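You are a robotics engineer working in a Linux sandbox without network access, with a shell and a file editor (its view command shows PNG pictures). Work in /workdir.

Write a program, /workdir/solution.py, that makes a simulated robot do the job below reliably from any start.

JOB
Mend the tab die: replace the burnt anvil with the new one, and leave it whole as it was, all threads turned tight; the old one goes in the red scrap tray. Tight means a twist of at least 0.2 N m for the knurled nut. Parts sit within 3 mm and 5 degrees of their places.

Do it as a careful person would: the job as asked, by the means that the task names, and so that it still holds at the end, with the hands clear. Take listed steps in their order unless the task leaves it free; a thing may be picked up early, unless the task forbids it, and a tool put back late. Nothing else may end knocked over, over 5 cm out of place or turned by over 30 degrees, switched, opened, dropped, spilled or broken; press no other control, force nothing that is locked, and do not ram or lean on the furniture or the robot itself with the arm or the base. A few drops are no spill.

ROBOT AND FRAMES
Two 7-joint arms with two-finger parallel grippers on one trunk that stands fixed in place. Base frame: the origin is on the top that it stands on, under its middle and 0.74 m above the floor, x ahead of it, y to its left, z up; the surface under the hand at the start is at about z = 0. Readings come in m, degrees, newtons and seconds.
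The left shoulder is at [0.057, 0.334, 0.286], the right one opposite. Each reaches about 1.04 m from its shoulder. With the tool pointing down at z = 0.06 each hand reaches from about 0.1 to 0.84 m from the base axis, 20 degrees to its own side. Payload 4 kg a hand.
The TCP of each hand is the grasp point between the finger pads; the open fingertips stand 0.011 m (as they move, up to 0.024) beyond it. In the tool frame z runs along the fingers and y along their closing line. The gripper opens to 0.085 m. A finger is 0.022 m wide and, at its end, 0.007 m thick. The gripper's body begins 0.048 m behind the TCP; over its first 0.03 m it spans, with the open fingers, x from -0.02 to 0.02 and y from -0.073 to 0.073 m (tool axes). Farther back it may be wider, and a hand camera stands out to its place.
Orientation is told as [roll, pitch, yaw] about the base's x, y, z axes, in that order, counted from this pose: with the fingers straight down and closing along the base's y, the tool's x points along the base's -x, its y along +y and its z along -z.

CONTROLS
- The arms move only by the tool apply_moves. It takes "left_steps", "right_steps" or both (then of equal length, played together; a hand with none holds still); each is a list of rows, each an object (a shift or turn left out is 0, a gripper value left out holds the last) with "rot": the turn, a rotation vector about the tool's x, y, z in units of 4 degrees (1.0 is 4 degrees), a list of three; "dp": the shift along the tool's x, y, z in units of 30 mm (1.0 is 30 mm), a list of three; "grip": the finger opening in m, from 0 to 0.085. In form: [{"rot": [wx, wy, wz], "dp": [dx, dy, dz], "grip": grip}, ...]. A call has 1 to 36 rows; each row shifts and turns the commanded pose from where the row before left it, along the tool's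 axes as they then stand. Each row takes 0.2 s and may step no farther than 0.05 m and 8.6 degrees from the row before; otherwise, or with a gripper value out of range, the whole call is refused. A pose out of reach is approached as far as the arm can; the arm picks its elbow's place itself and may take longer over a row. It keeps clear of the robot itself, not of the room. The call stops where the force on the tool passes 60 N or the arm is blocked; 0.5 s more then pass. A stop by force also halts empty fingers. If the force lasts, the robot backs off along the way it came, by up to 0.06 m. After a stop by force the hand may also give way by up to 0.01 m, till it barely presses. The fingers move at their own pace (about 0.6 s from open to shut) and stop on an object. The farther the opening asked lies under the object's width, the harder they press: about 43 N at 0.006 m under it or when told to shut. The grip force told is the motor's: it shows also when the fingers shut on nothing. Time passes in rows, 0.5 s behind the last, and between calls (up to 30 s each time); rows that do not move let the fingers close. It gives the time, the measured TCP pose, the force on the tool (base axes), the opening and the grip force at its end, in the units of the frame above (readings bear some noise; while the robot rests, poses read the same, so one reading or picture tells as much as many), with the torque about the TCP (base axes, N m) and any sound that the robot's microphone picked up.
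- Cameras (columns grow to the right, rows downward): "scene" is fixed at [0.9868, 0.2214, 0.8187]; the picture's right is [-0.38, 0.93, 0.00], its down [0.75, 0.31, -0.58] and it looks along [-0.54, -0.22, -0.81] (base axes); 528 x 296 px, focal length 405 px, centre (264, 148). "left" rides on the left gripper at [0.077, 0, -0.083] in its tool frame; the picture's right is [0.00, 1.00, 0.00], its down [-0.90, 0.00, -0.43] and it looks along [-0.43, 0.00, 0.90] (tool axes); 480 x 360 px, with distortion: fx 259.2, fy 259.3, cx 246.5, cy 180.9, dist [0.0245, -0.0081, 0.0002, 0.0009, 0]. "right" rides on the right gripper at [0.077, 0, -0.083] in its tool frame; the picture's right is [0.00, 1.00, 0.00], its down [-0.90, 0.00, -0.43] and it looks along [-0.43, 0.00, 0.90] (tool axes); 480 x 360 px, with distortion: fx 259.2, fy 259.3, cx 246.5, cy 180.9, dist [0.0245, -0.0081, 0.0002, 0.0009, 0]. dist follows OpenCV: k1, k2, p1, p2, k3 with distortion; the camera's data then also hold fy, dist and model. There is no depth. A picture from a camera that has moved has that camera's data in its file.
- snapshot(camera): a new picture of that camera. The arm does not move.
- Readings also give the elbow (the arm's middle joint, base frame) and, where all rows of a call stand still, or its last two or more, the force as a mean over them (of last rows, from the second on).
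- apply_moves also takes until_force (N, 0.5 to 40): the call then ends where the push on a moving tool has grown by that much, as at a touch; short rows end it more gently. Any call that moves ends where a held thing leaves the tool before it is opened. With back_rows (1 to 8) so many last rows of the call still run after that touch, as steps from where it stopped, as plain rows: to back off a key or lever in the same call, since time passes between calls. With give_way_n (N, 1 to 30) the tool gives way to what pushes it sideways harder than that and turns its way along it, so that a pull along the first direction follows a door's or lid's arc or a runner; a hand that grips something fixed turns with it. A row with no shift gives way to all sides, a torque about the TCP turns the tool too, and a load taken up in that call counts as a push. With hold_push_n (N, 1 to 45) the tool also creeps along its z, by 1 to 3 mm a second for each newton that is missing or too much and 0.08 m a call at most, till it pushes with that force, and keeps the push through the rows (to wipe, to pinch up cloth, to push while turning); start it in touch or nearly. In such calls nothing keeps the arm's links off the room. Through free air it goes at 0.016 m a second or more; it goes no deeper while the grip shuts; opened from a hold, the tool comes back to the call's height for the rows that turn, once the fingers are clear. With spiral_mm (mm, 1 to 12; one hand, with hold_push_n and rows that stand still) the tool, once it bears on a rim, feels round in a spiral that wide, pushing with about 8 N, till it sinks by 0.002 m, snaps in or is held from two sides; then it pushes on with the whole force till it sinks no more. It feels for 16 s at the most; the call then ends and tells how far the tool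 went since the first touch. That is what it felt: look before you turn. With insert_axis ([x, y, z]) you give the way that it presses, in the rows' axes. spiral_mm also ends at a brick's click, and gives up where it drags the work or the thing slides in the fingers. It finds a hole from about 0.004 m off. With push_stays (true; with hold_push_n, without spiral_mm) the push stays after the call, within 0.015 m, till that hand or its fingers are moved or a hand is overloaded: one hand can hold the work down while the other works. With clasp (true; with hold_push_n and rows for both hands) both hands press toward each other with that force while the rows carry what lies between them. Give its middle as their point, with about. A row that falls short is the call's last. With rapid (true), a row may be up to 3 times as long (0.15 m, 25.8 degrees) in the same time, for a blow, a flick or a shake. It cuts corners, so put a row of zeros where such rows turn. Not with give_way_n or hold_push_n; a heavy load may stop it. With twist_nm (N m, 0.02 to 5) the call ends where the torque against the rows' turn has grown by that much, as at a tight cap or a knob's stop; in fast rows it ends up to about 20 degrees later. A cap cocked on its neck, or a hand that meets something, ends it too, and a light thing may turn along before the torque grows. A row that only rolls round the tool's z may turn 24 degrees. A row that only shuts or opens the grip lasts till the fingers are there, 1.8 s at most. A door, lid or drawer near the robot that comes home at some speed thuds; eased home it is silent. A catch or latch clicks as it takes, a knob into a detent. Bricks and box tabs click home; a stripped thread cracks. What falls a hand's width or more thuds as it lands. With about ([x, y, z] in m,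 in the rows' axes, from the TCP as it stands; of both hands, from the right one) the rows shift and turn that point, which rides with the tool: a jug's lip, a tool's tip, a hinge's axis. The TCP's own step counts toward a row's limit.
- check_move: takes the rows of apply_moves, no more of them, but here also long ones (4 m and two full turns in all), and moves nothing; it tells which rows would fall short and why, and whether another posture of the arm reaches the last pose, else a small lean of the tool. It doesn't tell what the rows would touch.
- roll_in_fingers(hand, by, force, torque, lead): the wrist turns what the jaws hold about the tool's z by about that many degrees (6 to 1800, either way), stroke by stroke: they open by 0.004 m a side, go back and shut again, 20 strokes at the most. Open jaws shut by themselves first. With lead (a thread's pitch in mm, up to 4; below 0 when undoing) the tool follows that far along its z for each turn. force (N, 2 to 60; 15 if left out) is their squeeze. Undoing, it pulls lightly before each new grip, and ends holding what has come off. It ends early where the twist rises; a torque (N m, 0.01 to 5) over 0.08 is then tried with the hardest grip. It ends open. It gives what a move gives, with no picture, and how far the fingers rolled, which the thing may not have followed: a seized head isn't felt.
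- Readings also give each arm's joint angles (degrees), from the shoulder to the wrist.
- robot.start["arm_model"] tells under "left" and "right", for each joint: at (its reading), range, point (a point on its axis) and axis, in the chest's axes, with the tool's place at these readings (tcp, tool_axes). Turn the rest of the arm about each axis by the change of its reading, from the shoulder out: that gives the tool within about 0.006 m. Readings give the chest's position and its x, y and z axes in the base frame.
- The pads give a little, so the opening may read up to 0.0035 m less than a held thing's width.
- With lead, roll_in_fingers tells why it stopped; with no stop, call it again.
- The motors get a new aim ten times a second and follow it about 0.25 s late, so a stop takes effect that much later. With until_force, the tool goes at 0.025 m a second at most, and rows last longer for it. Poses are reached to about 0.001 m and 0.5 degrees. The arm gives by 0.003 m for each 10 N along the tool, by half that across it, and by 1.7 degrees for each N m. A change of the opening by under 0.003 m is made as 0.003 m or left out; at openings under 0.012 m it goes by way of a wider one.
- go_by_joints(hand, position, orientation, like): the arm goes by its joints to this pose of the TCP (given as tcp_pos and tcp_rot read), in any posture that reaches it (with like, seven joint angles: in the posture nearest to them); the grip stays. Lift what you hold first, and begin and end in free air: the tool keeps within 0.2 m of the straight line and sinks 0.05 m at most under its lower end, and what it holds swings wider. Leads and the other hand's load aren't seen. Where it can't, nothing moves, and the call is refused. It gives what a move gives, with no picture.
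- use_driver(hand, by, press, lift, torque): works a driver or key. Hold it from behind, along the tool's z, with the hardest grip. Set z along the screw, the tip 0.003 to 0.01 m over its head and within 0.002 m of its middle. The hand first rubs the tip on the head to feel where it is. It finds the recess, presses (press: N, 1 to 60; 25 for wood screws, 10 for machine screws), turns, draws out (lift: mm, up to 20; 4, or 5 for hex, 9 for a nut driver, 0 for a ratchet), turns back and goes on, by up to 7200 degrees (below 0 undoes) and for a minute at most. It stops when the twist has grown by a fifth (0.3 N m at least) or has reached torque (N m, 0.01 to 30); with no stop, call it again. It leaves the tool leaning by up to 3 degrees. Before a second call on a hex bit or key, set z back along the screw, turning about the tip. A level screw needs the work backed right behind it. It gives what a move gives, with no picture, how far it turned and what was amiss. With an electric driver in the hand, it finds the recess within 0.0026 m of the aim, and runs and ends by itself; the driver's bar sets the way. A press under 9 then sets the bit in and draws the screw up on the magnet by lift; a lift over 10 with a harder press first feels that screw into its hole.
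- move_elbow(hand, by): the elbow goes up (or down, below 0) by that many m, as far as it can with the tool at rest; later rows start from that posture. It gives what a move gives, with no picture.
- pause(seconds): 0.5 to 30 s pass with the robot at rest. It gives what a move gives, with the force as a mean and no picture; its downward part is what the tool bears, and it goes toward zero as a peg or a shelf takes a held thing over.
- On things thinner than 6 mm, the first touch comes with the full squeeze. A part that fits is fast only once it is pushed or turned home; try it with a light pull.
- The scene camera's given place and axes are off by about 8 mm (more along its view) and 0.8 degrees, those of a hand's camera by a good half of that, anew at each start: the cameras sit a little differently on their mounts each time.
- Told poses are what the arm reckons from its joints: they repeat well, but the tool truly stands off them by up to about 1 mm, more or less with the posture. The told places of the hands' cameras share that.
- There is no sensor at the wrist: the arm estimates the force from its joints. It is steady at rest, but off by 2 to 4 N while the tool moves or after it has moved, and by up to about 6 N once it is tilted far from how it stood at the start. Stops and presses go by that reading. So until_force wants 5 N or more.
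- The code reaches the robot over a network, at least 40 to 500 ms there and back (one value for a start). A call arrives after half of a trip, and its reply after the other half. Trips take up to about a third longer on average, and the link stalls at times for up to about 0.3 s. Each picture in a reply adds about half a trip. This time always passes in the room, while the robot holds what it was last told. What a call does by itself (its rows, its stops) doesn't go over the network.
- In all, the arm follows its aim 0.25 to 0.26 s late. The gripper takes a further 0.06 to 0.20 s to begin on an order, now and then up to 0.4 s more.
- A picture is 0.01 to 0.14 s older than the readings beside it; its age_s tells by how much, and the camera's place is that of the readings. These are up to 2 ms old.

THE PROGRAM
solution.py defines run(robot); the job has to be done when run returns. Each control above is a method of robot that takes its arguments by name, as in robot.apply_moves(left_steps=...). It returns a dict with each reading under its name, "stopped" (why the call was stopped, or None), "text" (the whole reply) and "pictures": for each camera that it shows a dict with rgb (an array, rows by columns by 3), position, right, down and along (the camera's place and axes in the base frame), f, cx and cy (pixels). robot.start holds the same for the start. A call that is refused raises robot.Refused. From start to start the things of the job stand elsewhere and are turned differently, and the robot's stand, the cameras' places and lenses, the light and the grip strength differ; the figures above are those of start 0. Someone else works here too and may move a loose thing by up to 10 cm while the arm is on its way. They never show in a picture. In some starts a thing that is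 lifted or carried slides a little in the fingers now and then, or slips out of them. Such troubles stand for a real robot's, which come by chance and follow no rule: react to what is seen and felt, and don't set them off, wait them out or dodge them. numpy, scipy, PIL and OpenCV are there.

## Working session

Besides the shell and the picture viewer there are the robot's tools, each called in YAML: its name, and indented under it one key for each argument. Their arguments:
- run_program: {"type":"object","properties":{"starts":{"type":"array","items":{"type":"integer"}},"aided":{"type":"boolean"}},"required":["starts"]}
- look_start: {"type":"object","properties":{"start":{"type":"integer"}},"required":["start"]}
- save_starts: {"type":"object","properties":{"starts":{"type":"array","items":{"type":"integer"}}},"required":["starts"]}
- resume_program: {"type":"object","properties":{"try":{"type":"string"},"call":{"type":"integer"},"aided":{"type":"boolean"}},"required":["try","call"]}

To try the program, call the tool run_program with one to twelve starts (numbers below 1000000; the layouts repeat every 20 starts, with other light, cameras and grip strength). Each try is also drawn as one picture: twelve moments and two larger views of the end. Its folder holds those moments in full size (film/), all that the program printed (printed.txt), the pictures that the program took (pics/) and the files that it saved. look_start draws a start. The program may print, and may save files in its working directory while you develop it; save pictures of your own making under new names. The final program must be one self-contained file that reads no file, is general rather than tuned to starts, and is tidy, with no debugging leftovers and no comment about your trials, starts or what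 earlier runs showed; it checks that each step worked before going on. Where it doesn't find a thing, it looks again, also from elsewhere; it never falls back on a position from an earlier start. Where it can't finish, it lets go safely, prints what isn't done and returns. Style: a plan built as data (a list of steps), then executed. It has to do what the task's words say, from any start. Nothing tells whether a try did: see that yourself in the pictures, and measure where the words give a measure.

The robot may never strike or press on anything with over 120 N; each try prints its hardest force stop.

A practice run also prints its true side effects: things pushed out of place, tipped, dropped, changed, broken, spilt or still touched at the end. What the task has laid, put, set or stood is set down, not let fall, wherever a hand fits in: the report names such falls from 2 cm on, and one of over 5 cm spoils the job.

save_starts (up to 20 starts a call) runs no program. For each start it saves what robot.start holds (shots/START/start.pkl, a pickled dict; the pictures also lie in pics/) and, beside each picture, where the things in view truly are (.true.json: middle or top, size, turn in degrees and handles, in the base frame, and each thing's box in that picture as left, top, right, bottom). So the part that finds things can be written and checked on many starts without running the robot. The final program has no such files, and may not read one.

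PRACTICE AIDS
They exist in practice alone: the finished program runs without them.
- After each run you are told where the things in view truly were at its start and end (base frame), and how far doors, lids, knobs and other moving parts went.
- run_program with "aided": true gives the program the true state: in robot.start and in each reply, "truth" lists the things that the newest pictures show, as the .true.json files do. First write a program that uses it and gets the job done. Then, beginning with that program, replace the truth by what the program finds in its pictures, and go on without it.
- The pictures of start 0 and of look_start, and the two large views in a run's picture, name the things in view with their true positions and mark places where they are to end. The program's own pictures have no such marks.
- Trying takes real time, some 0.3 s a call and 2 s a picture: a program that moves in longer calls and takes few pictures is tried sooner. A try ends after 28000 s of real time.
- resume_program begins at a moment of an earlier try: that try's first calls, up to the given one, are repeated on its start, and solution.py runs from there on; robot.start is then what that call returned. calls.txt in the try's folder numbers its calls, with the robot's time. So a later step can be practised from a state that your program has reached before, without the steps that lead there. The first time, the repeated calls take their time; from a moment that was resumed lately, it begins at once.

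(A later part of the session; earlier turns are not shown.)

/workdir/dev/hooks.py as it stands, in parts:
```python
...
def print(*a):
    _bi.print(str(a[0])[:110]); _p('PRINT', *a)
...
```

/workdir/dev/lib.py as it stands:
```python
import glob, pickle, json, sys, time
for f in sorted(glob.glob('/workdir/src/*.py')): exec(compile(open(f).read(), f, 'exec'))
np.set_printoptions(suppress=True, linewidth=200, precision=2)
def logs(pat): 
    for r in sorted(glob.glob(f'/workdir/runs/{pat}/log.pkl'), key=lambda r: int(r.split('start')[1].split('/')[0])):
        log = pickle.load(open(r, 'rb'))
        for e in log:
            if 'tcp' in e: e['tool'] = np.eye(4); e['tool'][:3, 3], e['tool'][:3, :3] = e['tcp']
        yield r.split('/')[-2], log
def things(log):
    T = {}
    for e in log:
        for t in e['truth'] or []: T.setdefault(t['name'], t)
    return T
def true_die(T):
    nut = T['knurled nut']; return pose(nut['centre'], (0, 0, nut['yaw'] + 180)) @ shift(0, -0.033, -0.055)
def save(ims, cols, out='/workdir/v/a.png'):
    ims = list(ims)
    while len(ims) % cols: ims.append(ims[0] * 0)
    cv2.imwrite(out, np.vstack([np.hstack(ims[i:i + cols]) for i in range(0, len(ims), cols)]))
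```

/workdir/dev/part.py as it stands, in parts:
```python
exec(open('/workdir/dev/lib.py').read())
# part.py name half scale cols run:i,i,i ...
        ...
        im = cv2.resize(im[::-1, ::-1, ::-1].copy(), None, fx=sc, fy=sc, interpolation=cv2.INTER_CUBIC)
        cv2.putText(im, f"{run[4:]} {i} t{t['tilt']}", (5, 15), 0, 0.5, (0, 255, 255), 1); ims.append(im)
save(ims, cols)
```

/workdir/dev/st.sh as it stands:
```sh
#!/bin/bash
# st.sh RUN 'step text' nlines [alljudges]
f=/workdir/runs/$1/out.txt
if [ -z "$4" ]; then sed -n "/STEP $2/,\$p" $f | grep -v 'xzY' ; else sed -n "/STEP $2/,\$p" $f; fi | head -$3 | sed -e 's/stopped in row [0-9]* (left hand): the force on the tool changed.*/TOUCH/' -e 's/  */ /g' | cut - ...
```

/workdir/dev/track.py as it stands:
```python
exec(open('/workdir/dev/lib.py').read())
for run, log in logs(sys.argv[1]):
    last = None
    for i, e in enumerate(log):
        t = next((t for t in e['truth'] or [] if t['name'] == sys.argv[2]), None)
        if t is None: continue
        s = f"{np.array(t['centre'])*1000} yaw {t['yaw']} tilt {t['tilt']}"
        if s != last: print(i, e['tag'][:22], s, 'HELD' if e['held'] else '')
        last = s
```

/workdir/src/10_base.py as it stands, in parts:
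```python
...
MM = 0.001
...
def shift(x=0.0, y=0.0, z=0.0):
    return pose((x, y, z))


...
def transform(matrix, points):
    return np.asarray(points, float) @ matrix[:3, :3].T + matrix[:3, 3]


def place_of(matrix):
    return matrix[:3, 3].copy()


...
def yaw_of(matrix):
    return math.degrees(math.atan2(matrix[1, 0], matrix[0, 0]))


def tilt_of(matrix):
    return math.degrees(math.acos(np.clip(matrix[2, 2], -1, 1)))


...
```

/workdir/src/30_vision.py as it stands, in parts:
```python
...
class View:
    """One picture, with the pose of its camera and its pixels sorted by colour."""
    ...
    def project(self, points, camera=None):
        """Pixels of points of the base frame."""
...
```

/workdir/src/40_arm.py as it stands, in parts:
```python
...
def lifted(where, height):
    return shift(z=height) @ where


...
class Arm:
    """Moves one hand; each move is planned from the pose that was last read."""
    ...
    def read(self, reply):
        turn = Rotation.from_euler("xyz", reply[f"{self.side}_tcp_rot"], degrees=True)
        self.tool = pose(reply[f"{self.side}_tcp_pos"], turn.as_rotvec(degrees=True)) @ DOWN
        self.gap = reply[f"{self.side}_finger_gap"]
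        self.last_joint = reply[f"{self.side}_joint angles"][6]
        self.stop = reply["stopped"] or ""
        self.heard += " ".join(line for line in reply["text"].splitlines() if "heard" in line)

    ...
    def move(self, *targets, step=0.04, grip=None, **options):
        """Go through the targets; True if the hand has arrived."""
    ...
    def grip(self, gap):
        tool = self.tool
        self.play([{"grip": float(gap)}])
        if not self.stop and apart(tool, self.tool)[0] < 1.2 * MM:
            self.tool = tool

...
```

```bash
cd /workdir; grep -h PRINT runs/018_start*/out.txt | sort | uniq -c | sort -rn; for s in 0 4; do echo == $s; dev/st.sh 018_start$s 'turn the knurled' 70 | cut -c1-170 | grep -v 'roll_' ; done
```

```text
     11 PRINT The die is mended.
      3 PRINT turn the knurled nut tight: the knurled nut does not sit in its place
      2 PRINT turn the knurled nut tight: the knurled nut slipped out of the fingers
      2 PRINT take off the upper shoe: the upper shoe slipped out of the fingers
      1 PRINT turn the knurled nut tight: the nut turns without end
      1 PRINT turn the knurled nut tight: the knurled nut is nowhere to be seen
      1 PRINT take off the keeper plate: the keeper plate slipped out of the fingers
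      1 PRINT put the burnt anvil in the scrap tray: the burnt anvil slipped out of the fingers
      1 PRINT put back the keeper plate: the keeper plate slipped out of the fingers
      1 PRINT press the stop bar home: the stop bar is no longer where it was
      1 PRINT Not done: turn the knurled nut tight; put back the upper shoe; press the stop bar home; see that the burnt anvil is still in the tray; take the hand clear.
== 0
STEP turn the knurled nut tight cpu 30
 #199 apply [635.4 100.3 126.4] [ -0.1 -0.1 158.1] F [-1.4 2.4 2.2] gap 0.0851 
 #200 picture 54
 judge knurled nut xyZ n=1 0.85 moved 0.2 10.4 err [ 0.1 -0.5 -0.5] yaw -45.6 tilt 0.0/0
 #201 apply [634.9 100. 42.1] [ 0. 0.1 160.1] F [-2.8 1.4 0.3] gap 0.0416 
 #202 picture 55
 judge knurled nut xyZ n=1 0.77 moved 0.4 0.7 err [-0.1 -0.2 -0.5] yaw -46.2 tilt 0.0/0
 #203 apply [634.9 99.9 42.3] [ 0. 0.1 160.6] F [-2.1 1.4 0.6] gap 0.0416 
 #204 apply {'until_force': 10} [634.6 99.7 26.9] [ 0. 0.1 160.6] F [-3.1 1.3 1.2] gap 0.0416 
 FEEL left 0.0
 #205 apply [634.6 99.6 27. ] [ 0. 0.1 160.6] F [-3.1 1.2 1.4] gap 0.0252 
 #206 apply [634.9 99.2 47.2] [ 0. 0.1 160.6] F [-2.1 1.2 -0.8] gap 0.0252 
 #207 apply [500. 57.3 103.9] [ 0.1 0.2 -99.9] F [-2.6 1.2 -1. ] gap 0.0252 
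 #208 picture 56
 GRASP knurled nut slide [ 0. -0. 0.7] [-0. 0. -0.] err [ 0.4 -0.8 -0.8] yaw -45.9 tilt 0.2/0
 #209 apply [499.5 58.3 103.8] [ 0.4 -0.2 -99.9] F [-1.1 0.4 -1.4] gap 0.0252 
 #210 apply {'until_force': 10} [499.7 57.6 81.1] [ 0.3 -0.1 -99.9] F [-0.6 2.1 1.2] gap 0.0252 TOUCH
 FEEL left 6.0
 #211 apply {'hold_push_n': 10, 'spiral_mm': 4} [499.8 57.7 79.2] [ 0.4 0.1 -100.8] F [1. 4.5 7.7] gap 0.0248 the left tool went since the first touch: [0.0, 0.0, -0.0018
 #212 picture 57
 GRASP knurled nut slide [-0. -0. -1.8] [ 0. -0. 0.] err [ 0.4 -0.7 -0.5] yaw -44.8 tilt 0.3/0
 #213 apply [499.8 57.8 79.2] [ 0.3 -0.1 -97.3] F [1.2 2.9 7. ] gap 0.0248 
 #215 apply [500.2 57.5 75.2] [ 0. 0.3 -96.9] F [-1.3 0. -0.2] gap 0.038 
 #217 apply [500.4 57.5 74.5] [ -0.1 0. -97. ] F [-3.2 1.5 0.3] gap 0.0383 
 #219 apply [500.3 57.7 73.6] [ 0. -0.2 -97.2] F [-0.7 -0.6 -0.4] gap 0.0383 
 #221 apply [500. 58.2 73.2] [ 0. -0.2 -97.2] F [-0.5 1.2 -0.8] gap 0.038 
 #223 apply [499.4 57.6 76.3] [ -0.2 -0.2 -97.2] F [-0.1 2.4 0.2] gap 0.0383 
 #225 apply [500.8 58.2 75.3] [ -0.2 -0.2 -96.9] F [-1.5 1.1 -1.2] gap 0.0383 
 #227 apply [499.1 57.6 75.4] [ -0.1 -0.1 -97.1] F [-3.3 1.6 -0.3] gap 0.038 
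 #229 apply [501. 58. 74.6] [ -0.2 -0.2 -97.2] F [-3.3 0.5 -0.4] gap 0.0383 
 #231 apply [500. 57.5 74. ] [ -0.4 0. -97.3] F [-0.8 -0.7 -0.3] gap 0.0383 
 #233 apply [499.4 58.1 108.2] [ 0. 0. -148.] F [-1.3 1.6 -1.7] gap 0.038 
 #234 apply [500.1 58.2 174.7] [ 0.2 0. 148. ] F [-4.1 1.2 -1.5] gap 0.0851 
 #235 picture 58
 #236 apply [499.7 58. 175. ] [ 0. -0.4 72.9] F [-2.2 0.5 -1.6] gap 0.0851 
 #237 picture 59
 #238 apply [499.7 57.7 175.2] [ 0.1 -0.1 -136.9] F [-0.6 0.7 0.1] gap 0.0851 
 #239 picture 60
 judge knurled nut xyZ n=3 0.73 moved 0.2 25.4 err [-0.1 -0.4 -0.5] yaw 15.6 tilt 0.0/0
 judge knurled nut xyzXYZ n=3 0.73 moved 0.4 19.0 err [-0.2 -0.4 -0.7] yaw 22.1 tilt 0.7/0
PRINT turn the knurled nut tight: the knurled nut does not sit in its place
 #240 apply [499.7 57.8 175.1] [ 0. -0.1 -136.9] F [-0.7 0.6 0.1] gap 0.0851 
 #241 apply [499.5 57.6 205.2] [ 0. -0.1 -136.9] F [-2.2 1.1 -0.7] gap 0.0851 
 #242 apply [500. 58.3 173.6] [ -0.1 -0.1 148. ] F [-2.8 1.6 0.7] gap 0.0851 
 #243 picture 61
 judge knurled nut xyZ n=1 0.92 moved 0.2 10.7 err [-0.1 -0.3 -0.5] yaw 4.9 tilt 0.0/0
 #244 apply [499.7 57.9 90.9] [ -0.1 0.1 148. ] F [-0.6 1.6 0.6] gap 0.0419 
 #245 picture 62
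 judge knurled nut xyZ n=1 0.84 moved 0.1 11.8 err [-0. -0.3 -0.5] yaw 16.7 tilt 0.0/0
 #246 apply [499.8 57.8 91.1] [ -0.1 0.2 148. ] F [-0.6 1.5 0.6] gap 0.0419 
 #247 apply {'until_force': 10} [499.9 57.4 74.1] [ -0.1 0.1 148. ] F [-2.1 1.7 0.8] gap 0.0419 
 FEEL left 0.0
 #248 apply [499.4 57.1 73.6] [ 0. -0.2 32.7] F [-2.6 1. -1.4] gap 0.0419 
 #250 apply [499.4 57.8 73.9] [ 0.1 -0.2 32.9] F [-1.6 0.5 -0.4] gap 0.038 
 #252 apply [500.2 57.9 74.7] [-0.2 -0.1 33.2] F [-2.2 -0.3 0. ] gap 0.0383 
 #254 apply [499.5 57.6 75.6] [ 0.1 -0.1 33.2] F [-2.6 2.2 0.7] gap 0.038 
== 4
STEP turn the knurled nut tight cpu 16
 #179 apply [560.7 -95.3 126.4] [ -0.1 0. 139.3] F [-0.7 0. 0.3] gap 0.085 
 #180 picture 46
 judge knurled nut xyZ n=1 0.86 moved 0.8 10.1 err [ 1. -0.2 -0.5] yaw -66.1 tilt 0.0/0
 #181 apply [560.7 -96.2 42.9] [ -0.1 -0.2 139.7] F [-0.1 0.7 0.1] gap 0.0425 
 #182 picture 47
 judge knurled nut xyZ n=1 0.79 moved 0.4 18.6 err [ 0.7 0.1 -0.5] yaw -84.7 tilt 0.0/0
 #183 apply [560. -95. 42.8] [ 0.4 0. 140.2] F [ 0.1 0.1 -0.2] gap 0.0425 
 #184 apply {'until_force': 10} [560.5 -95.4 26.3] [ 0.4 0. 140.2] F [-0.9 0.8 0.7] gap 0.0425 
 FEEL left 0.0
 #185 apply [560.3 -95.4 26. ] [ 0.3 0.3 140.1] F [-0.9 0. 0.1] gap 0.0257 
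 #186 apply [560.5 -95. 46.5] [ 0.3 0.3 140.1] F [-1.1 -0.3 0.3] gap 0.0257 
 #187 apply [499.9 57.6 103.3] [ 0.2 -0.2 -100. ] F [-0.1 -0.5 0.4] gap 0.0257 
 #188 picture 48
 GRASP knurled nut slide [ 0. -0. 0.2] [ 0. 0. -0.] err [ 0.7 -0.8 -0.8] yaw -66.0 tilt 0.2/0
 #189 apply [500.4 58.8 103.1] [ 0.2 -0.2 -99.9] F [ 0.1 -0.5 0.7] gap 0.0257 
 #190 apply {'until_force': 10} [500. 57.4 79.5] [ 0.2 -0.2 -100. ] F [-1.6 -2.7 0.8] gap 0.0257 TOUCH
 FEEL left 4.9
 #191 apply {'hold_push_n': 10, 'spiral_mm': 4} [500.3 57.3 78.7] [ -0.4 -0.1 -101.6] F [-0.6 -1.3 0.6] gap 0.0257 stopped in row 3 (left hand): it sank and bears again, 
 #192 picture 49
 GRASP knurled nut slide [-0. -0. -1.5] [ 0. -0. -0.] err [ 0.4 -0.1 -0.7] yaw -69.6 tilt 0.4/0
 #193 apply [500.2 57.6 78.7] [ 0. 0.1 -97.8] F [-3.5 -0.8 1.3] gap 0.0257 
 #195 apply [500.6 57.7 78.3] [ 0.1 -0.1 -97.6] F [ 0.8 -1.5 1.5] gap 0.0382 
 #197 apply [500.6 57.9 77.3] [ -0.1 -0.1 -97. ] F [ 1. -0.9 2.1] gap 0.0378 
 #199 apply [501. 58.8 76.4] [ 0.2 -0.2 -97. ] F [-0.7 0. 1.5] gap 0.0382 
 #201 apply [501.4 59. 76.1] [ -0.3 0. -97.3] F [ 0.2 -0.8 1.6] gap 0.0382 
 #203 apply [501.9 58.7 75.2] [ -0.1 0. -96.8] F [ 1.1 -0.7 1.3] gap 0.0378 
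 #205 apply [501.1 58.6 75.2] [ -0.2 -0.2 -97.1] F [-0.5 -0.1 -0.5] gap 0.0382 
 #207 apply [501.6 58.7 75. ] [ -0.2 -0.2 -97.4] F [-1.3 -1.5 -0.3] gap 0.0382 
 #209 apply [501.4 59.7 74. ] [ -0.2 -0.2 -97. ] F [ 0.2 -0.8 1. ] gap 0.0378 
 #211 apply [501.8 59. 74.1] [ 0.2 0. -97. ] F [-0.4 -0.8 0.9] gap 0.0382 
 #213 apply [500.3 57.3 75.4] [ 0.1 -0.2 -97.5] F [ 0.1 -0.8 1.7] gap 0.0382 
 #215 apply [499.5 57.4 109.4] [ 0. -0.3 -133. ] F [-1.7 -1.8 -0.2] gap 0.0378 
 #216 apply [501.4 58.8 175. ] [ -0.1 0. 148. ] F [-0.7 0. 0.6] gap 0.085 
 #217 picture 50
 #218 apply [500.8 57.9 173.4] [-0.2 0. 72.6] F [0.5 0. 0.1] gap 0.085 
 #219 picture 51
 #220 apply [501.4 57.9 175.2] [ 0. -0.2 -137.1] F [-0.1 -0.6 1.4] gap 0.085 
 #221 picture 52
 judge knurled nut xyZ n=3 0.75 moved 0.3 5.5 err [ 1. 0.5 -0.5] yaw 17.5 tilt 0.0/0
 judge knurled nut xyzXYZ n=3 0.75 moved 0.6 15.0 err [ 0.9 0.6 -0.9] yaw 8.0 tilt 0.5/0
PRINT turn the knurled nut tight: the knurled nut does not sit in its place
 #222 apply [501.4 57.9 175.2] [ 0. -0.2 -137.1] F [-0.1 -0.5 1.4] gap 0.085 
 #223 apply [500.9 58.2 205.3] [ 0. -0.2 -137.1] F [-1.8 -0.5 0.3] gap 0.085 
 #224 apply [500.3 57.6 174.6] [ -0.1 0. 148.1] F [-0.8 -1.6 1.5] gap 0.085 
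 #225 picture 53
 judge knurled nut xyZ n=1 0.93 moved 0.3 11.0 err [ 1. 0.8 -0.5] yaw 6.5 tilt 0.0/0
 #226 apply [499.8 58.4 90.7] [ -0.1 0.1 148.1] F [ 0.2 -1.9 1.3] gap 0.0421 
 #227 picture 54
 judge knurled nut xyZ n=1 0.83 moved 0.5 12.5 err [ 0.5 0.8 -0.5] yaw -6.0 tilt 0.0/0
 #228 apply [500.9 58.7 89.6] [ 0. -0.3 147.6] F [ 0.5 -2.2 1.8] gap 0.0421 
 #229 apply {'until_force': 10} [501.1 58.5 75. ] [ -0.1 0.1 148.1] F [ 0.7 -1.6 1.6] gap 0.0421 
 FEEL left 0.0
 #230 apply [501.3 58.3 75.1] [-0.3 0. 33. ] F [-0.7 -0.7 1.6] gap 0.0421 
 #232 apply [500.3 57.6 76.6] [-0.2 0. 33. ] F [0.2 0.1 0.1] gap 0.0394 
 #234 apply [500.7 58.3 77.8] [-0.1 -0.1 32.8] F [-0.2 -1.9 1.2] gap 0.0386 
```

```bash
cd /workdir; grep -h spiral runs/018_start{0,1,2,3}/out.txt | cut -c1-900 | head -8; grep -c spiral runs/018_start*/out.txt; grep -h "hold_push_n': 45" runs/018_start*/out.txt | cut -c1-200; grep -h "until_force': 40" runs/018_start*/out.txt | cut -c1-300
```

```text
  #211 apply {'hold_push_n': 10, 'spiral_mm': 4} [499.8  57.7  79.2] [   0.4    0.1 -100.8] F [1.  4.5 7.7] gap 0.0248  the left tool went since the first touch: [0.0, 0.0, -0.0018] time: 588.5 | left_tcp_pos: [0.4998, 0.0577, 0.0792] | left_tcp_rot: [0.4, 0.1, -100.8] | left_wrist_force: [1.0, 4.5, 7.7] | left_mean force: [-1.47, 2.64, 8.18] | left_moment: [-0.21, -0.16, 0.08] | left_finger_gap: 0.0248 | left_grasp_force: 42.3 | left_joint angles: [45.1, 43.1, 22.0, 90.5, -19.3, 49.8, -95.1] | left_elbow: [0.268, 0.1289, 0.5909] | right_tcp_pos: [0.3579, -0.2804, 0.496] | right_tcp_rot: [0.1, -0.3, -59.8] | right_wrist_force: [1.1, 0.4, -0.5] | right_mean force: [1.02, 0.49, -0.53] | right_moment: [0.37, 0.15, -0.15] | right_finger_gap: 0.0851 | right_grasp_force: 0.1 | right_joint angles: [3.2, 0.5, -6.3, 71.1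, 0.3, 108.2, 110.8] | right_elbow: [0.0639, -0.335, 0.7069] | left joints al
  #273 apply {'hold_push_n': 10, 'spiral_mm': 4} [499.8  57.8  79.8] [   0.2   -0.6 -100.1] F [-0.8 -0.4  1.6] gap 0.0252 stopped in row 3 (left hand): it sank and bears again, or is held from two sides; the comm the left tool went since the first touch: [-0.0001, 0.0003, -0.0007] stopped in row 3 (left hand): it sank and bears again, or is held from two sides; the commanded pose is now the measured one time: 1005.9 | left_tcp_pos: [0.4998, 0.0578, 0.0798] | left_tcp_rot: [0.2, -0.6, -100.1] | left_wrist_force: [-0.8, -0.4, 1.6] | left_mean force: [-1.04, -0.93, 8.87] | left_moment: [0.05, 0.08, 0.04] | left_finger_gap: 0.0252 | left_grasp_force: 42.9 | left_joint angles: [45.3, 43.2, 23.1, 90.6, -21.1, 50.3, -94.2] | left_elbow: [0.2679, 0.128, 0.5909] | right_tcp_pos: [0.3579, -0.2804, 0.496] | right_tcp_rot: [0.1, -0.3, -59.8] | right_wrist_force: [1.3, 0.8, -0.6] | right_mean force: 
  #150 apply {'hold_push_n': 10, 'spiral_mm': 4} [487.7  75.3  65.6] [   1.     2.2 -180. ] F [ 1.2  0.3 -0.4] gap 0.012 stopped in row 3 (left hand): it sank and bears again, or is held from two sides; the comm the left tool went since the first touch: [-0.002, 0.0006, 0.0] stopped in row 3 (left hand): it sank and bears again, or is held from two sides; the commanded pose is now the measured one time: 427.6 | left_tcp_pos: [0.4877, 0.0753, 0.0656] | left_tcp_rot: [1.0, 2.2, -180.0] | left_wrist_force: [1.2, 0.3, -0.4] | left_mean force: [1.02, 1.18, 7.28] | left_moment: [0.12, 0.31, 0.02] | left_finger_gap: 0.012 | left_grasp_force: 42.8 | left_joint angles: [33.1, 40.3, 3.6, 97.2, -3.3, 40.2, -27.9] | left_elbow: [0.291, 0.1859, 0.606] | right_tcp_pos: [0.3619, -0.2809, 0.4958] | right_tcp_rot: [0.1, 0.1, -59.8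] | right_wrist_force: [0.3, 2.4, 1.6] | right_mean force: [0.3, 2.38, 1.6]
  #215 apply {'hold_push_n': 10, 'spiral_mm': 4} [500.3 107.8  78.8] [  0.    1.  -92.6] F [ 1.6 13.7  9.6] gap 0.0252  the left tool went since the first touch: [-0.0001, -0.0002, -0.0016] time: 561.6 | left_tcp_pos: [0.5003, 0.1078, 0.0788] | left_tcp_rot: [0.0, 1.0, -92.6] | left_wrist_force: [1.6, 13.7, 9.6] | left_mean force: [0.3, -1.28, 8.46] | left_moment: [0.22, 0.44, -0.03] | left_finger_gap: 0.0252 | left_grasp_force: 43.1 | left_joint angles: [42.9, 41.6, 25.1, 95.0, -20.8, 48.6, -96.8] | left_elbow: [0.2699, 0.143, 0.599] | right_tcp_pos: [0.3619, -0.281, 0.4958] | right_tcp_rot: [0.1, 0.1, -59.8] | right_wrist_force: [0.3, 2.2, 1.5] | right_mean force: [0.42, 2.11, 1.65] | right_moment: [-0.32, 0.07, 0.14] | right_finger_gap: 0.0852 | right_grasp_force: 0.1 | right_joint angles: [6.9, 1.0, -2.0, 70.7, -0.1, 108.2, 111.3] | right_elbow: [0.0681, -0.3339, 0.7071] | left joint
  #179 apply {'hold_push_n': 10, 'spiral_mm': 4} [418.8 359.3  79.3] [  0.3  -0.6 -65. ] F [ 0.4 -0.1  1.4] gap 0.0252 stopped in row 3 (left hand): it sank and bears again, or is held from two sides; the comm the left tool went since the first touch: [-0.0002, 0.0002, -0.0004] stopped in row 3 (left hand): it sank and bears again, or is held from two sides; the commanded pose is now the measured one time: 510.3 | left_tcp_pos: [0.4188, 0.3593, 0.0793] | left_tcp_rot: [0.3, -0.6, -65.0] | left_wrist_force: [0.4, -0.1, 1.4] | left_mean force: [-0.46, 0.36, 8.32] | left_moment: [-0.11, 0.01, 0.09] | left_finger_gap: 0.0252 | left_grasp_force: 50.9 | left_joint angles: [9.7, 28.4, 20.1, 121.9, -18.9, 32.2, -90.8] | left_elbow: [0.26, 0.3022, 0.6551] | right_tcp_pos: [0.3637, -0.2792, 0.4958] | right_tcp_rot: [0.1, 0.0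, -59.8] | right_wrist_force: [1.0, -1.2, -0.6] | right_mean force: [0.94,
  #138 apply {'hold_push_n': 10, 'spiral_mm': 4} [538.2  75.8  65.9] [   1.1    0.2 -180. ] F [2.2 1.2 1.4] gap 0.012 stopped in row 3 (left hand): it sank and bears again, or is held from two sides; the comm the left tool went since the first touch: [-0.0009, 0.0012, -0.0002] stopped in row 3 (left hand): it sank and bears again, or is held from two sides; the commanded pose is now the measured one time: 401.5 | left_tcp_pos: [0.5382, 0.0758, 0.0659] | left_tcp_rot: [1.1, 0.2, -180.0] | left_wrist_force: [2.2, 1.2, 1.4] | left_mean force: [-0.49, 2.21, 7.82] | left_moment: [-0.15, 0.46, 0.14] | left_finger_gap: 0.012 | left_grasp_force: 42.1 | left_joint angles: [27.9, 45.5, 1.0, 85.4, -2.2, 48.5, -25.8] | left_elbow: [0.328, 0.1941, 0.581] | right_tcp_pos: [0.3608, -0.2817, 0.496] | right_tcp_rot: [0.2, -0.1, -60.1] | right_wrist_force: [-0.7, 0.8, -0.3] | right_mean force: [-0.68, 0.8
  #211 apply {'hold_push_n': 10, 'spiral_mm': 4} [549.1 108.   73.2] [  0.2   0.  -91.3] F [0.2 2.6 9.2] gap 0.0256  the left tool went since the first touch: [-0.0003, -0.0001, -0.0004] time: 557.8 | left_tcp_pos: [0.5491, 0.108, 0.0732] | left_tcp_rot: [0.2, 0.0, -91.3] | left_wrist_force: [0.2, 2.6, 9.2] | left_mean force: [-0.7, 0.3, 8.29] | left_moment: [-0.2, 0.3, -0.02] | left_finger_gap: 0.0256 | left_grasp_force: 41.7 | left_joint angles: [37.1, 45.8, 22.1, 86.1, -20.0, 51.9, -97.4] | left_elbow: [0.3051, 0.1522, 0.578] | right_tcp_pos: [0.3607, -0.2818, 0.4961] | right_tcp_rot: [0.2, -0.1, -60.1] | right_wrist_force: [-0.9, 0.7, -0.3] | right_mean force: [-0.88, 0.81, -0.22] | right_moment: [-0.07, 0.02, 0.12] | right_finger_gap: 0.0853 | right_grasp_force: 0.0 | right_joint angles: [5.0, 0.8, -4.0, 70.8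, 0.1, 108.2, 110.9] | right_elbow: [0.066, -0.3351, 0.707] | left joints a
runs/018_start0/out.txt:2
runs/018_start1/out.txt:2
runs/018_start10/out.txt:3
runs/018_start11/out.txt:1
runs/018_start12/out.txt:1
runs/018_start2/out.txt:1
runs/018_start3/out.txt:2
runs/018_start4/out.txt:3
runs/018_start5/out.txt:1
runs/018_start6/out.txt:1
runs/018_start7/out.txt:2
runs/018_start9/out.txt:1
  #303 apply {'hold_push_n': 45} [599.7   6.8 115.2] [   0.1    0.5 -180. ] F [-13.9  10.9  43.7] gap 0.0221  heard: snap
  #334 apply {'until_force': 40} [499.7   6.9 116.5] [   0.1    0.1 -180. ] F [-10.8   6.1  26.8] gap 0.022  heard: snap
  #276 apply {'until_force': 40} [500.3  56.9 114.2] [  -0.1   -0.1 -180. ] F [-7.9  5.6 29.6] gap 0.0221  heard: snap
  #302 apply {'until_force': 40} [600.1   6.5 116.4] [   0.1    0.2 -179.9] F [-5.2  5.4 24.4] gap 0.0221 
  #236 apply {'until_force': 40} [599.9  57.2 115.2] [  -0.2   -0.1 -179.9] F [-11.3   7.   25.1] gap 0.0219  heard: snap
  #270 apply {'until_force': 40} [500.    6.8 115.2] [  0.2   0.1 179.9] F [-8.5  8.2 34.8] gap 0.0219  heard: snap
  #240 apply {'until_force': 40} [454.9 323.3 114.6] [   0.2    0.2 -135. ] F [-8.4  0.6 34.5] gap 0.022  heard: snap
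  #380 apply {'until_force': 40} [500.6   6.8 114.2] [   0.1    0.2 -180. ] F [-11.6   5.7  31.3] gap 0.0218  heard: snap
  #238 apply {'until_force': 40} [599.3  57.5 114.9] [   0.1    0.1 -180. ] F [-10.8   3.1  30.2] gap 0.022  heard: snap
  #240 apply {'until_force': 40} [500.2   7.  115. ] [   0.2   -0.2 -180. ] F [-7.   4.3 28.3] gap 0.022  heard: snap
  #238 apply {'until_force': 40} [600.6  56.9 115. ] [ -0.1   0.  180. ] F [-9.9  4.6 26.8] gap 0.022  heard: snap
  #245 apply {'until_force': 40} [348.7 217.3 115. ] [   0.2   -0.3 -135. ] F [-3.1  0.8  2.2] gap 0.022 stopped in row 10 (left hand): the force on the tool changed by as much as was asked; the  heard: snap
```

```bash
cd /workdir; grep -n -B2 "slipped" runs/01[6-8]_start*/out.txt | grep -v '^--' | sed -e 's/  */ /g' -e 's#runs/##' -e 's#/out.txt##' | cut -c1-200 | tail -60
```

```text
017_start0-214- #120 apply [488.7 25.6 64.8] [ 0.2 0.2 -179.8] F [-2.3 0.6 -0.7] gap 0.0121 
017_start0-215- #121 apply [488.6 25.7 85.9] [ 0.1 0.2 -179.8] F [-1.9 0.2 -1.2] gap 0.0 stopped in row 5 (left hand): the held thing left the tool; the commanded pose is now the 
017_start0:216:PRINT put the burnt anvil in the scrap tray: the burnt anvil slipped out of the fingers
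017_start2-383- #212 apply [421.8 359.5 79.7] [ 0.3 0. -176. ] F [-0.3 1.7 1.4] gap 0.0252 
017_start2-384- #213 apply [422.3 358.9 100.2] [ 0.4 0. -176.1] F [-0.3 0.4 0.2] gap 0.0 stopped in row 5 (left hand): the held thing left the tool; the commanded pose is now the 
017_start2:385:PRINT turn the knurled nut tight: the knurled nut slipped out of the fingers
017_start2-397- #222 apply [422.1 359.5 80.6] [ 0.2 0.2 -179.6] F [0.2 1.4 2.2] gap 0.0255 
017_start2-398- #223 apply [421.9 359.1 99.6] [ -0.1 0.4 -179.5] F [-0.4 0.1 0. ] gap 0.0 stopped in row 5 (left hand): the held thing left the tool; the commanded pose is now the 
017_start2:399:PRINT turn the knurled nut tight: the knurled nut slipped out of the fingers
017_start3-213- #120 apply [538.2 75.9 65.3] [ -0.1 0.3 -179.9] F [ 2.4 -2.9 1.3] gap 0.012 
017_start3-214- #121 apply [538.1 77.1 84.4] [ -0.4 0.3 -179.9] F [0.9 1.1 0.4] gap 0.0 stopped in row 5 (left hand): the held thing left the tool; the commanded pose is now the 
017_start3:215:PRINT put the burnt anvil in the scrap tray: the burnt anvil slipped out of the fingers
017_start5-258- #144 apply [435.1 42.9 61.4] [ 0. 0.1 -172. ] F [ 2.6 1.6 -2.2] gap 0.0121 
017_start5-259- #145 apply [435.4 42.4 145.8] [ 0. 0.1 -172. ] F [ 1.7 0.9 -1. ] gap 0.0 stopped in row 5 (left hand): the held thing left the tool; the commanded pose is now the 
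017_start5:260:PRINT set the new anvil in its pocket: the new anvil slipped out of the fingers
017_start7-60- #33 apply [600.4 56.9 115.2] [ 0. -0.1 -179.9] F [-0.2 -0.5 -0.8] gap 0.022 
017_start7-61- #34 apply [600.5 57.3 135.5] [ 0. -0.1 -179.9] F [ 0.2 -1.3 -2. ] gap 0.0 stopped in row 5 (left hand): the held thing left the tool; the commanded pose is now the heard: pop
017_start7:62:PRINT take off the stop bar: the stop bar slipped out of the fingers
018_start0-156- #110 apply [489.2 25.4 65.5] [ 0.3 0.1 -179.5] F [-1.6 0.5 1.8] gap 0.0121 
018_start0-157- #111 apply [489.2 24.7 85.9] [ 0.2 0.1 -179.5] F [-0.2 0.9 0.6] gap 0.0 stopped in row 5 (left hand): the held thing left the tool; the commanded pose is now the 
018_start0:158:PRINT put the burnt anvil in the scrap tray: the burnt anvil slipped out of the fingers
018_start1-73- #46 apply [500.4 62.8 114.1] [ -0.2 -0.1 -179.8] F [ 1.9 -0.1 -4.2] gap 0.048 
018_start1-74- #47 apply [500.6 63.4 153. ] [ -0.1 0.3 -179.9] F [ 1.4 -0.5 -1.4] gap 0.0204 stopped in row 4 (left hand): the held thing left the tool; the commanded pose is now the 
018_start1:75:PRINT take off the upper shoe: the upper shoe slipped out of the fingers
018_start1-237- #167 apply [349.1 149.9 40.3] [ 0.1 0.1 -179.5] F [ 1. -0.3 -1.4] gap 0.0612 
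018_start1-238- #168 apply [440.2 114.1 130.7] [ 0.2 -0.1 -179.5] F [ 1.3 -0.2 0.8] gap 0.0 stopped in row 11 (left hand): the held thing left the tool; the commanded pose is now the heard: thud
018_start1:239:PRINT put back the keeper plate: the keeper plate slipped out of the fingers
018_start12-75- #45 apply [499.8 12.8 94.2] [ -0.2 -0.3 180. ] F [ 0.4 -0.6 3.1] gap 0.0481 
018_start12-76- #46 apply [500.4 12.5 114.7] [ -0.1 -0.2 179.9] F [ 1. 0.7 -0.7] gap 0.0365 stopped in row 5 (left hand): the held thing left the tool; the commanded pose is now the 
018_start12:77:PRINT take off the upper shoe: the upper shoe slipped out of the fingers
018_start3-131- #93 apply [549.4 90.7 80.2] [ 0.2 0. 179.9] F [-0.1 1.2 -0.9] gap 0.0609 
018_start3-132- #94 apply [657.1 134.2 129.7] [ 0. -0.1 180. ] F [-0.6 0.2 0.4] gap 0.0 stopped in row 11 (left hand): the held thing left the tool; the commanded pose is now the
018_start3:133:PRINT take off the keeper plate: the keeper plate slipped out of the fingers
018_start3-270- #191 apply [412.8 150.7 47.4] [ 0.4 0.2 146.5] F [ 0.4 0.3 -0.6] gap 0.0256 
018_start3-271- #192 apply [413.1 149.9 104.5] [ 0.4 0.3 146.5] F [1.1 1.1 0.7] gap 0.0 stopped in row 5 (left hand): the held thing left the tool; the commanded pose is now the 
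018_start3:272:PRINT turn the knurled nut tight: the knurled nut slipped out of the fingers
018_start3-365- #258 roll_ {'by': -230, 'lead': -1.0, 'force': 30} [549.3 108.1 78.8] [ -0.4 0. -89.9] F [ 0.3 0.4 -0.8] gap 0.0252 it has come off its thread and is still held fingers rolled: -230.0
018_start3-366- #259 apply [548.7 108.5 99.2] [ -0.4 0. -89.9] F [ 2.6 0.9 -0.6] gap 0.0 stopped in row 5 (left hand): the held thing left the tool; the commanded pose is now the 
018_start3:367:PRINT turn the knurled nut tight: the knurled nut slipped out of the fingers
```

```bash
cd /workdir; for s in 1 3; do echo == $s; python dev/track.py 018_start$s 'keeper plate'; done; python dev/track.py 018_start3 'knurled nut'; ls runs | tr '\n' ' '
```

```text
== 1
0 find the die [500.  91.  44.] yaw -180.0 tilt 0 
26 take off the keeper pl [350. 151.  29.] yaw -180.0 tilt 0 HELD
27 tell the burnt anvil f [349. 150.   4.] yaw -180.0 tilt 0 
52 put back the keeper pl [501.  90.  80.] yaw 0.0 tilt 180 HELD
53 put back the keeper pl [501.  90.  44.] yaw 0.0 tilt 180 
60 turn the knurled nut t [500.  90.  44.] yaw 0.0 tilt 180 
== 3
0 find the die [550.  91.  44.] yaw -180.0 tilt 0 
19 undo the knurled nut [550.  90.  44.] yaw -180.0 tilt 0 HELD
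42 put back the keeper pl [714. 181.  29.] yaw -135.0 tilt 179 HELD
45 put back the keeper pl [550.  90.  81.] yaw 0.0 tilt 180 HELD
46 put back the keeper pl [550.  91.  44.] yaw 0.0 tilt 180 
57 turn the knurled nut t [549.  91.  44.] yaw 0.0 tilt 180 
66 turn the knurled nut t [550.  91.  44.] yaw 1.0 tilt 180 HELD
0 find the die [550. 108.  55.] yaw -180.0 tilt 0 
19 undo the knurled nut [415. 150.  30.] yaw -133.0 tilt 0 HELD
20 take off the keeper pl [415. 149.   7.] yaw -134.0 tilt 0 
55 turn the knurled nut t [550. 108.  84.] yaw -55.0 tilt 180 HELD
56 turn the knurled nut t [550. 108.  55.] yaw -54.0 tilt 179 HELD
57 turn the knurled nut t [550. 108.  55.] yaw -123.0 tilt 180 
61 turn the knurled nut t [550. 107.  55.] yaw 94.0 tilt 180 
66 turn the knurled nut t [419. 181.  37.] yaw -97.0 tilt 92 HELD
67 turn the knurled nut t [420. 185.  13.] yaw -91.0 tilt 90 
002_start0 003_start0 004_start0 005_start0 006_start0 006_start6 007_start6 008_start6 009_start6 010_start6 011_start6 012_start6 013_start2 013_start4 014_start0 014_start1 014_start10 014_start12 014_start13 014_start17 014_start18 014_start19 014_start3 014_start5 014_start8 014_start9 015_start3 016_start3 016_start4 016_start8 017_start0 017_start1 017_start10 017_start11 017_start12 017_start2 017_start3 017_start4 017_start5 017_start6 017_start7 017_start9 018_start0 018_start1 018_start10 018_start11 018_start12 018_start2 018_start3 018_start4 018_start5 018_start6 018_start7 018_start9 
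```

```bash
cd /workdir; cat > dev/t5.py <<'EOF'
exec(open('/workdir/dev/lib.py').read())
ims = []
for run, idx in (('018_start1', (24, 25, 48, 49, 50, 51, 53, 54)), ('018_start3', (21, 22, 40, 41, 46, 47, 48, 49))):
    log = next(logs(run))[1]
    for i in idx:
        e = log[i]; v = View(e['pic'], e['gap'], e['mount'], e['tint'])
        w = e['places'].get('keeper plate')
        for l in log[i:]:
            if 'keeper plate' in l['places'] and not l['held']: pass
        w2 = log[min(i + 1, len(log) - 1)]['places'].get('keeper plate', w)
        w = w2 if w2 is not None else w
        t = next((t for l in log[i::-1] for t in l['truth'] or [] if t['name'] == 'keeper plate'))
        g = np.stack(np.meshgrid(np.arange(-32, 32, 0.2), np.arange(36, -36, -0.2)), -1)
        P = transform(w, np.c_[g.reshape(-1, 2), np.full(g.size // 2, 8)] * MM)
        px = v.project(P).reshape(*g.shape).astype(np.float32)
        im = cv2.remap(e['pic']['rgb'], px, None, cv2.INTER_CUBIC).astype(np.float32)
        m = np.median(im[130:170, 100:220].reshape(-1, 3), 0)
        im = np.clip(128 + (cv2.GaussianBlur(im, (0, 0), 2) - m) * 6, 0, 255).astype(np.uint8)[..., ::-1].copy()
        cv2.putText(im, f"{run[4:]} {i} t{t['tilt']}", (5, 15), 0, 0.5, (0, 255, 255), 1); ims.append(im)
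save(ims, 4)
print(t)
EOF
python dev/t5.py
```

```text
{'name': 'keeper plate', 'centre': [0.55, 0.091, 0.044], 'size': [0.052, 0.061, 0.008], 'yaw': 0.0, 'tilt': 180, 'foot_top_z': [0.04, 0.048]}
```

View /workdir/v/a.png

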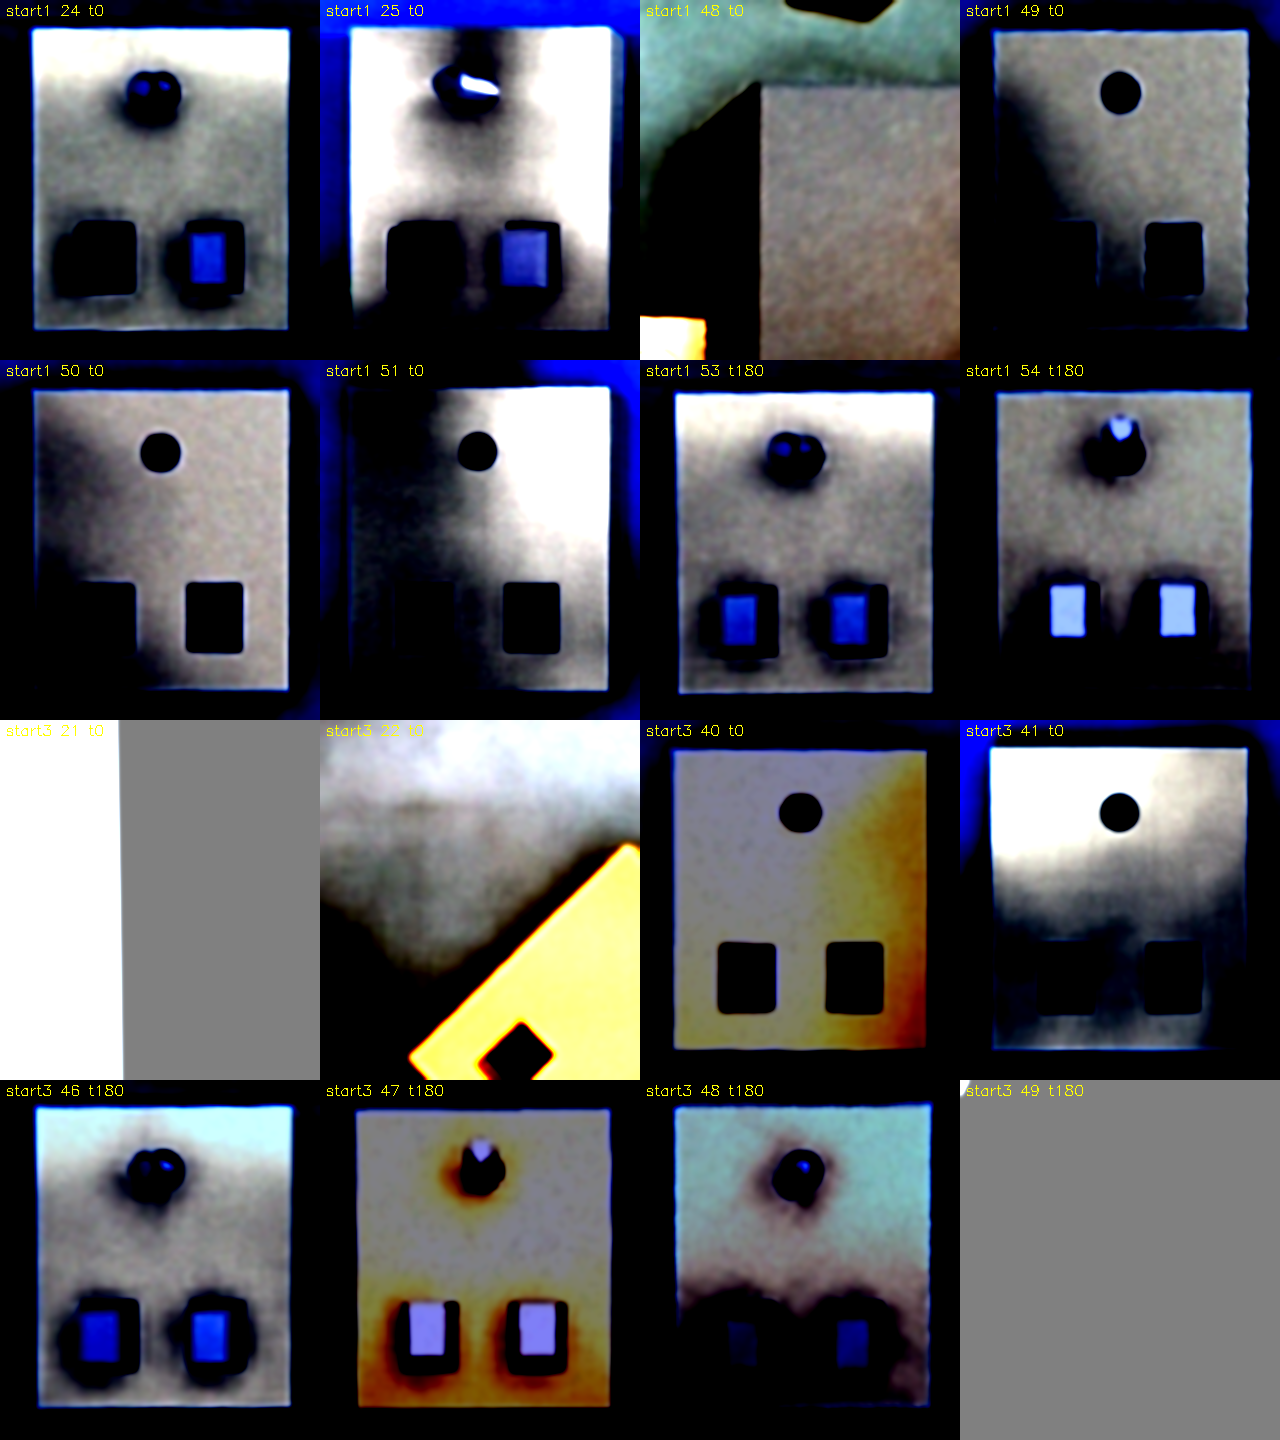

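```bash
cd /workdir; cat > dev/t6.py <<'EOF'
exec(open('/workdir/dev/lib.py').read())
for run, log in logs(sys.argv[1]):
    last = None
    for i, e in enumerate(log):
        w = e['places'].get(sys.argv[2])
        s = None if w is None else f"{place_of(w)*1000} yaw {yaw_of(w):.0f} tilt {tilt_of(w):.0f}"
        if s != last: print(run, i, e['tag'][:20], s)
        last = s
EOF
python dev/t6.py 018_start1 'keeper plate'; python dev/t6.py 018_start3 'keeper plate';  python dev/t6.py 018_start3 'knurled nut'; sed -n 160,172p runs/018_start1/calls.txt | cut -c1-200; ls runs/018_start1 runs/018_start1/film
```

```text
018_start1 7 find the new anvil [500.99  90.75  40.  ] yaw 0 tilt 0
018_start1 25 take off the keeper  [500.98  90.76  40.  ] yaw 0 tilt 0
018_start1 26 take off the keeper  None
018_start1 27 tell the burnt anvil [351.03 150.25   0.  ] yaw 0 tilt 0
018_start1 43 put back the keeper  [349.71 150.27   0.  ] yaw 0 tilt 0
018_start1 44 put back the keeper  [440.17 114.03   0.15] yaw 0 tilt 0
018_start1 50 put back the keeper  [336.63 106.48   0.  ] yaw 37 tilt 0
018_start1 51 put back the keeper  [336.82 106.34   0.  ] yaw 37 tilt 0
018_start1 52 put back the keeper  None
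018_start1 53 put back the keeper  [500.99  90.75  40.  ] yaw 0 tilt 0
018_start3 7 find the new anvil [549.29  91.08  40.  ] yaw -0 tilt 0
018_start3 21 take off the keeper  [549.46  90.94  40.  ] yaw 0 tilt 0
018_start3 22 take off the keeper  [657.07 134.2    0.05] yaw 0 tilt 0
018_start3 25 tell the burnt anvil [682.49 105.23   0.  ] yaw -46 tilt 0
018_start3 41 put back the keeper  [682.4  105.41   0.  ] yaw -46 tilt 0
018_start3 42 put back the keeper  None
018_start3 43 put back the keeper  [714.29 180.58   0.  ] yaw -135 tilt 0
018_start3 44 put back the keeper  [713.59 180.29   0.  ] yaw -135 tilt 0
018_start3 45 put back the keeper  None
018_start3 46 put back the keeper  [549.29  91.08  40.  ] yaw -0 tilt 0
018_start3 7 find the new anvil [549.3  108.58  48.  ] yaw -0 tilt 0
018_start3 18 undo the knurled nut [549.05 108.52  48.  ] yaw -4 tilt 0
018_start3 19 undo the knurled nut None
018_start3 20 take off the keeper  [414.29 150.58   0.  ] yaw 180 tilt 0
018_start3 50 turn the knurled nut [414.15 150.23   0.  ] yaw -169 tilt 0
018_start3 51 turn the knurled nut [413.93 150.42   0.02] yaw -169 tilt 0
018_start3 54 turn the knurled nut [438.98 121.07   0.  ] yaw -25 tilt 0
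018_start3 55 turn the knurled nut None
018_start3 57 turn the knurled nut [549.3  108.58  48.  ] yaw -0 tilt 0
018_start3 60 turn the knurled nut [549.11 109.01  43.75] yaw -18 tilt 2
018_start3 61 turn the knurled nut [548.52 108.5   48.09] yaw -90 tilt 0
018_start3 64 turn the knurled nut [549.28 108.02  57.25] yaw -100 tilt 177
018_start3 65 turn the knurled nut [548.97 107.82  57.25] yaw -108 tilt 177
018_start3 66 turn the knurled nut None
018_start3 67 turn the knurled nut [420.79 180.58  13.  ] yaw 180 tilt 90
160 445.4 s apply_moves
161 445.5 s snapshot
162 447.3 s apply_moves
163 447.3 s snapshot
164 448.6 s apply_moves
165 450.6 s apply_moves
166 452.3 s apply_moves
167 453.9 s apply_moves
168 456.7 s apply_moves
169 457.9 s apply_moves
170 459.7 s apply_moves
171 460.9 s apply_moves
172 460.9 s snapshot
runs/018_start1:
calls.txt
film
film.png
log.pkl
out.txt
pics
printed.txt
relief.png
solution.py

runs/018_start1/film:
00_0s.png
01_25s.png
02_52s.png
03_85s.png
04_109s.png
05_147s.png
06_226s.png
07_305s.png
08_378s.png
09_529s.png
10_666s.png
11_829s.png
```

```bash
cd /workdir; sed -n 232,240p runs/018_start1/out.txt | cut -c1-150; cat > dev/exp2.py <<'EOF'

def run(robot):
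    arm = Arm(robot, "left")
    arm.grip(GRIP); print(arm.gap)
    arm.move(lifted(arm.tool, 0.02), step=0.008)
    top = lifted(arm.tool, HEIGHT - arm.tool[2, 3])
    arm.move(top, shift(*WAY) @ top, step=0.025)
    print(place_of(arm.tool), arm.gap, arm.stop[:60], arm.heard)
    if not arm.stop:
        arm.move(top, shift(*WAY) @ top, top, step=0.025)
        print(place_of(arm.tool), arm.gap, arm.stop[:60], arm.heard)
    robot.pause(seconds=1)
    print([t for t in robot.snapshot(camera="scene")["truth"] if 'keeper' in t['name']])
EOF
cat > dev/mkexp.sh <<'EOF'
#!/bin/bash
cd /workdir; cat src/10_base.py src/40_arm.py > solution.py; echo "$2" >> solution.py; cat dev/$1.py >> solution.py
EOF
chmod +x dev/mkexp.sh; dev/mkexp.sh exp2 'GRIP, HEIGHT, WAY = 0.0585, 0.1307, (0.15, -0.06, 0)'
```

```text
    judge keeper plate xyZ n=1 0.90 moved 0.4 0.1 err [0.5 0.6 0. ] yaw 0.4 tilt 0.0/0
  #164 apply  [349.6 149.8  29.3] [   0.1    0.1 -179.5] F [0.7 0.4 0.3] gap 0.0773 
  #165 apply {'until_force': 10} [349.3 150.   20. ] [   0.1    0.1 -179.5] F [ 1.6  0.  -0.7] gap 0.0773 
    FEEL left 0.0
  #166 apply  [349.1 150.   20.1] [   0.1    0.1 -179.5] F [ 1.3  0.1 -0.6] gap 0.0612 
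  #167 apply  [349.1 149.9  40.3] [   0.1    0.1 -179.5] F [ 1.  -0.3 -1.4] gap 0.0612 
  #168 apply  [440.2 114.1 130.7] [   0.2   -0.1 -179.5] F [ 1.3 -0.2  0.8] gap 0.0 stopped in row 11 (left hand): the held thing left the tool; the c
PRINT put back the keeper plate: the keeper plate slipped out of the fingers
  #169 apply  [440.2 114.1 130.7] [   0.2   -0.1 -179.5] F [ 2.1 -0.7  0.5] gap 0.012 
```

resume_program:
  try: "018_start1"
  call: 165
  aided: true

```text
start 1: the program ran to its end; ended at 458 s after 5 calls; force stops 0; side effects: none; picture: runs/019_start1/film.png
truly, at the start (base frame, m): anvil middle [0.511, 0.075, 0.038], turned -180.0 degrees; new anvil middle [0.587, 0.003, 0.014], turned 86.0 degrees; keeper plate middle [0.5, 0.091, 0.044], turned -180.0 degrees; upper die shoe middle [0.5, 0.063, 0.073], turned -180.0 degrees; knurled nut middle [0.5, 0.108, 0.055], turned -180.0 degrees; stop bar middle [0.5, 0.057, 0.096], turned 180.0 degrees; burnt anvil middle [0.489, 0.075, 0.038], turned -180.0 degrees; red scrap tray top [0.715, 0.02, 0.004], turned -177.0 degrees; anvil holder middle [0.35, -0.015, 0.005], turned 180.0 degrees; die leaflet middle [0.592, -0.294, 0.133], turned 179.0 degrees
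truly, at the end (base frame, m): anvil middle [0.511, 0.075, 0.038], turned 180.0 degrees; new anvil middle [0.489, 0.075, 0.038], turned -180.0 degrees; keeper plate middle [0.343, 0.066, 0.004], turned 94.0 degrees; upper die shoe middle [0.485, 0.21, 0.013], turned -180.0 degrees; knurled nut middle [0.636, 0.15, 0.007], turned -132.0 degrees; stop bar middle [0.485, -0.046, 0.007], turned -180.0 degrees; burnt anvil middle [0.716, 0.02, 0.018], turned 154.0 degrees; red scrap tray top [0.715, 0.02, 0.004], turned -177.0 degrees; anvil holder middle [0.35, -0.015, 0.005], turned 180.0 degrees; scrap tray middle [0.715, 0.02, 0.015], turned -177.0 degrees; die leaflet middle [0.592, -0.294, 0.133], turned 179.0 degrees
0.0612
[0.437  0.115  0.1303] 0.0581 stopped in row 11 (left hand): the held thing left the tool; 
[{'name': 'keeper plate', 'centre': [0.343, 0.066, 0.004], 'size': [0.052, 0.061, 0.008], 'yaw': 94.0, 'tilt': 180, 'foot_top_z': [0.0, 0.008]}]
```

```bash
cd /workdir; dev/mkexp.sh exp2 'GRIP, HEIGHT, WAY = 0.0, 0.1307, (-0.02, 0.16, 0)'
```

```text
(no output)
```

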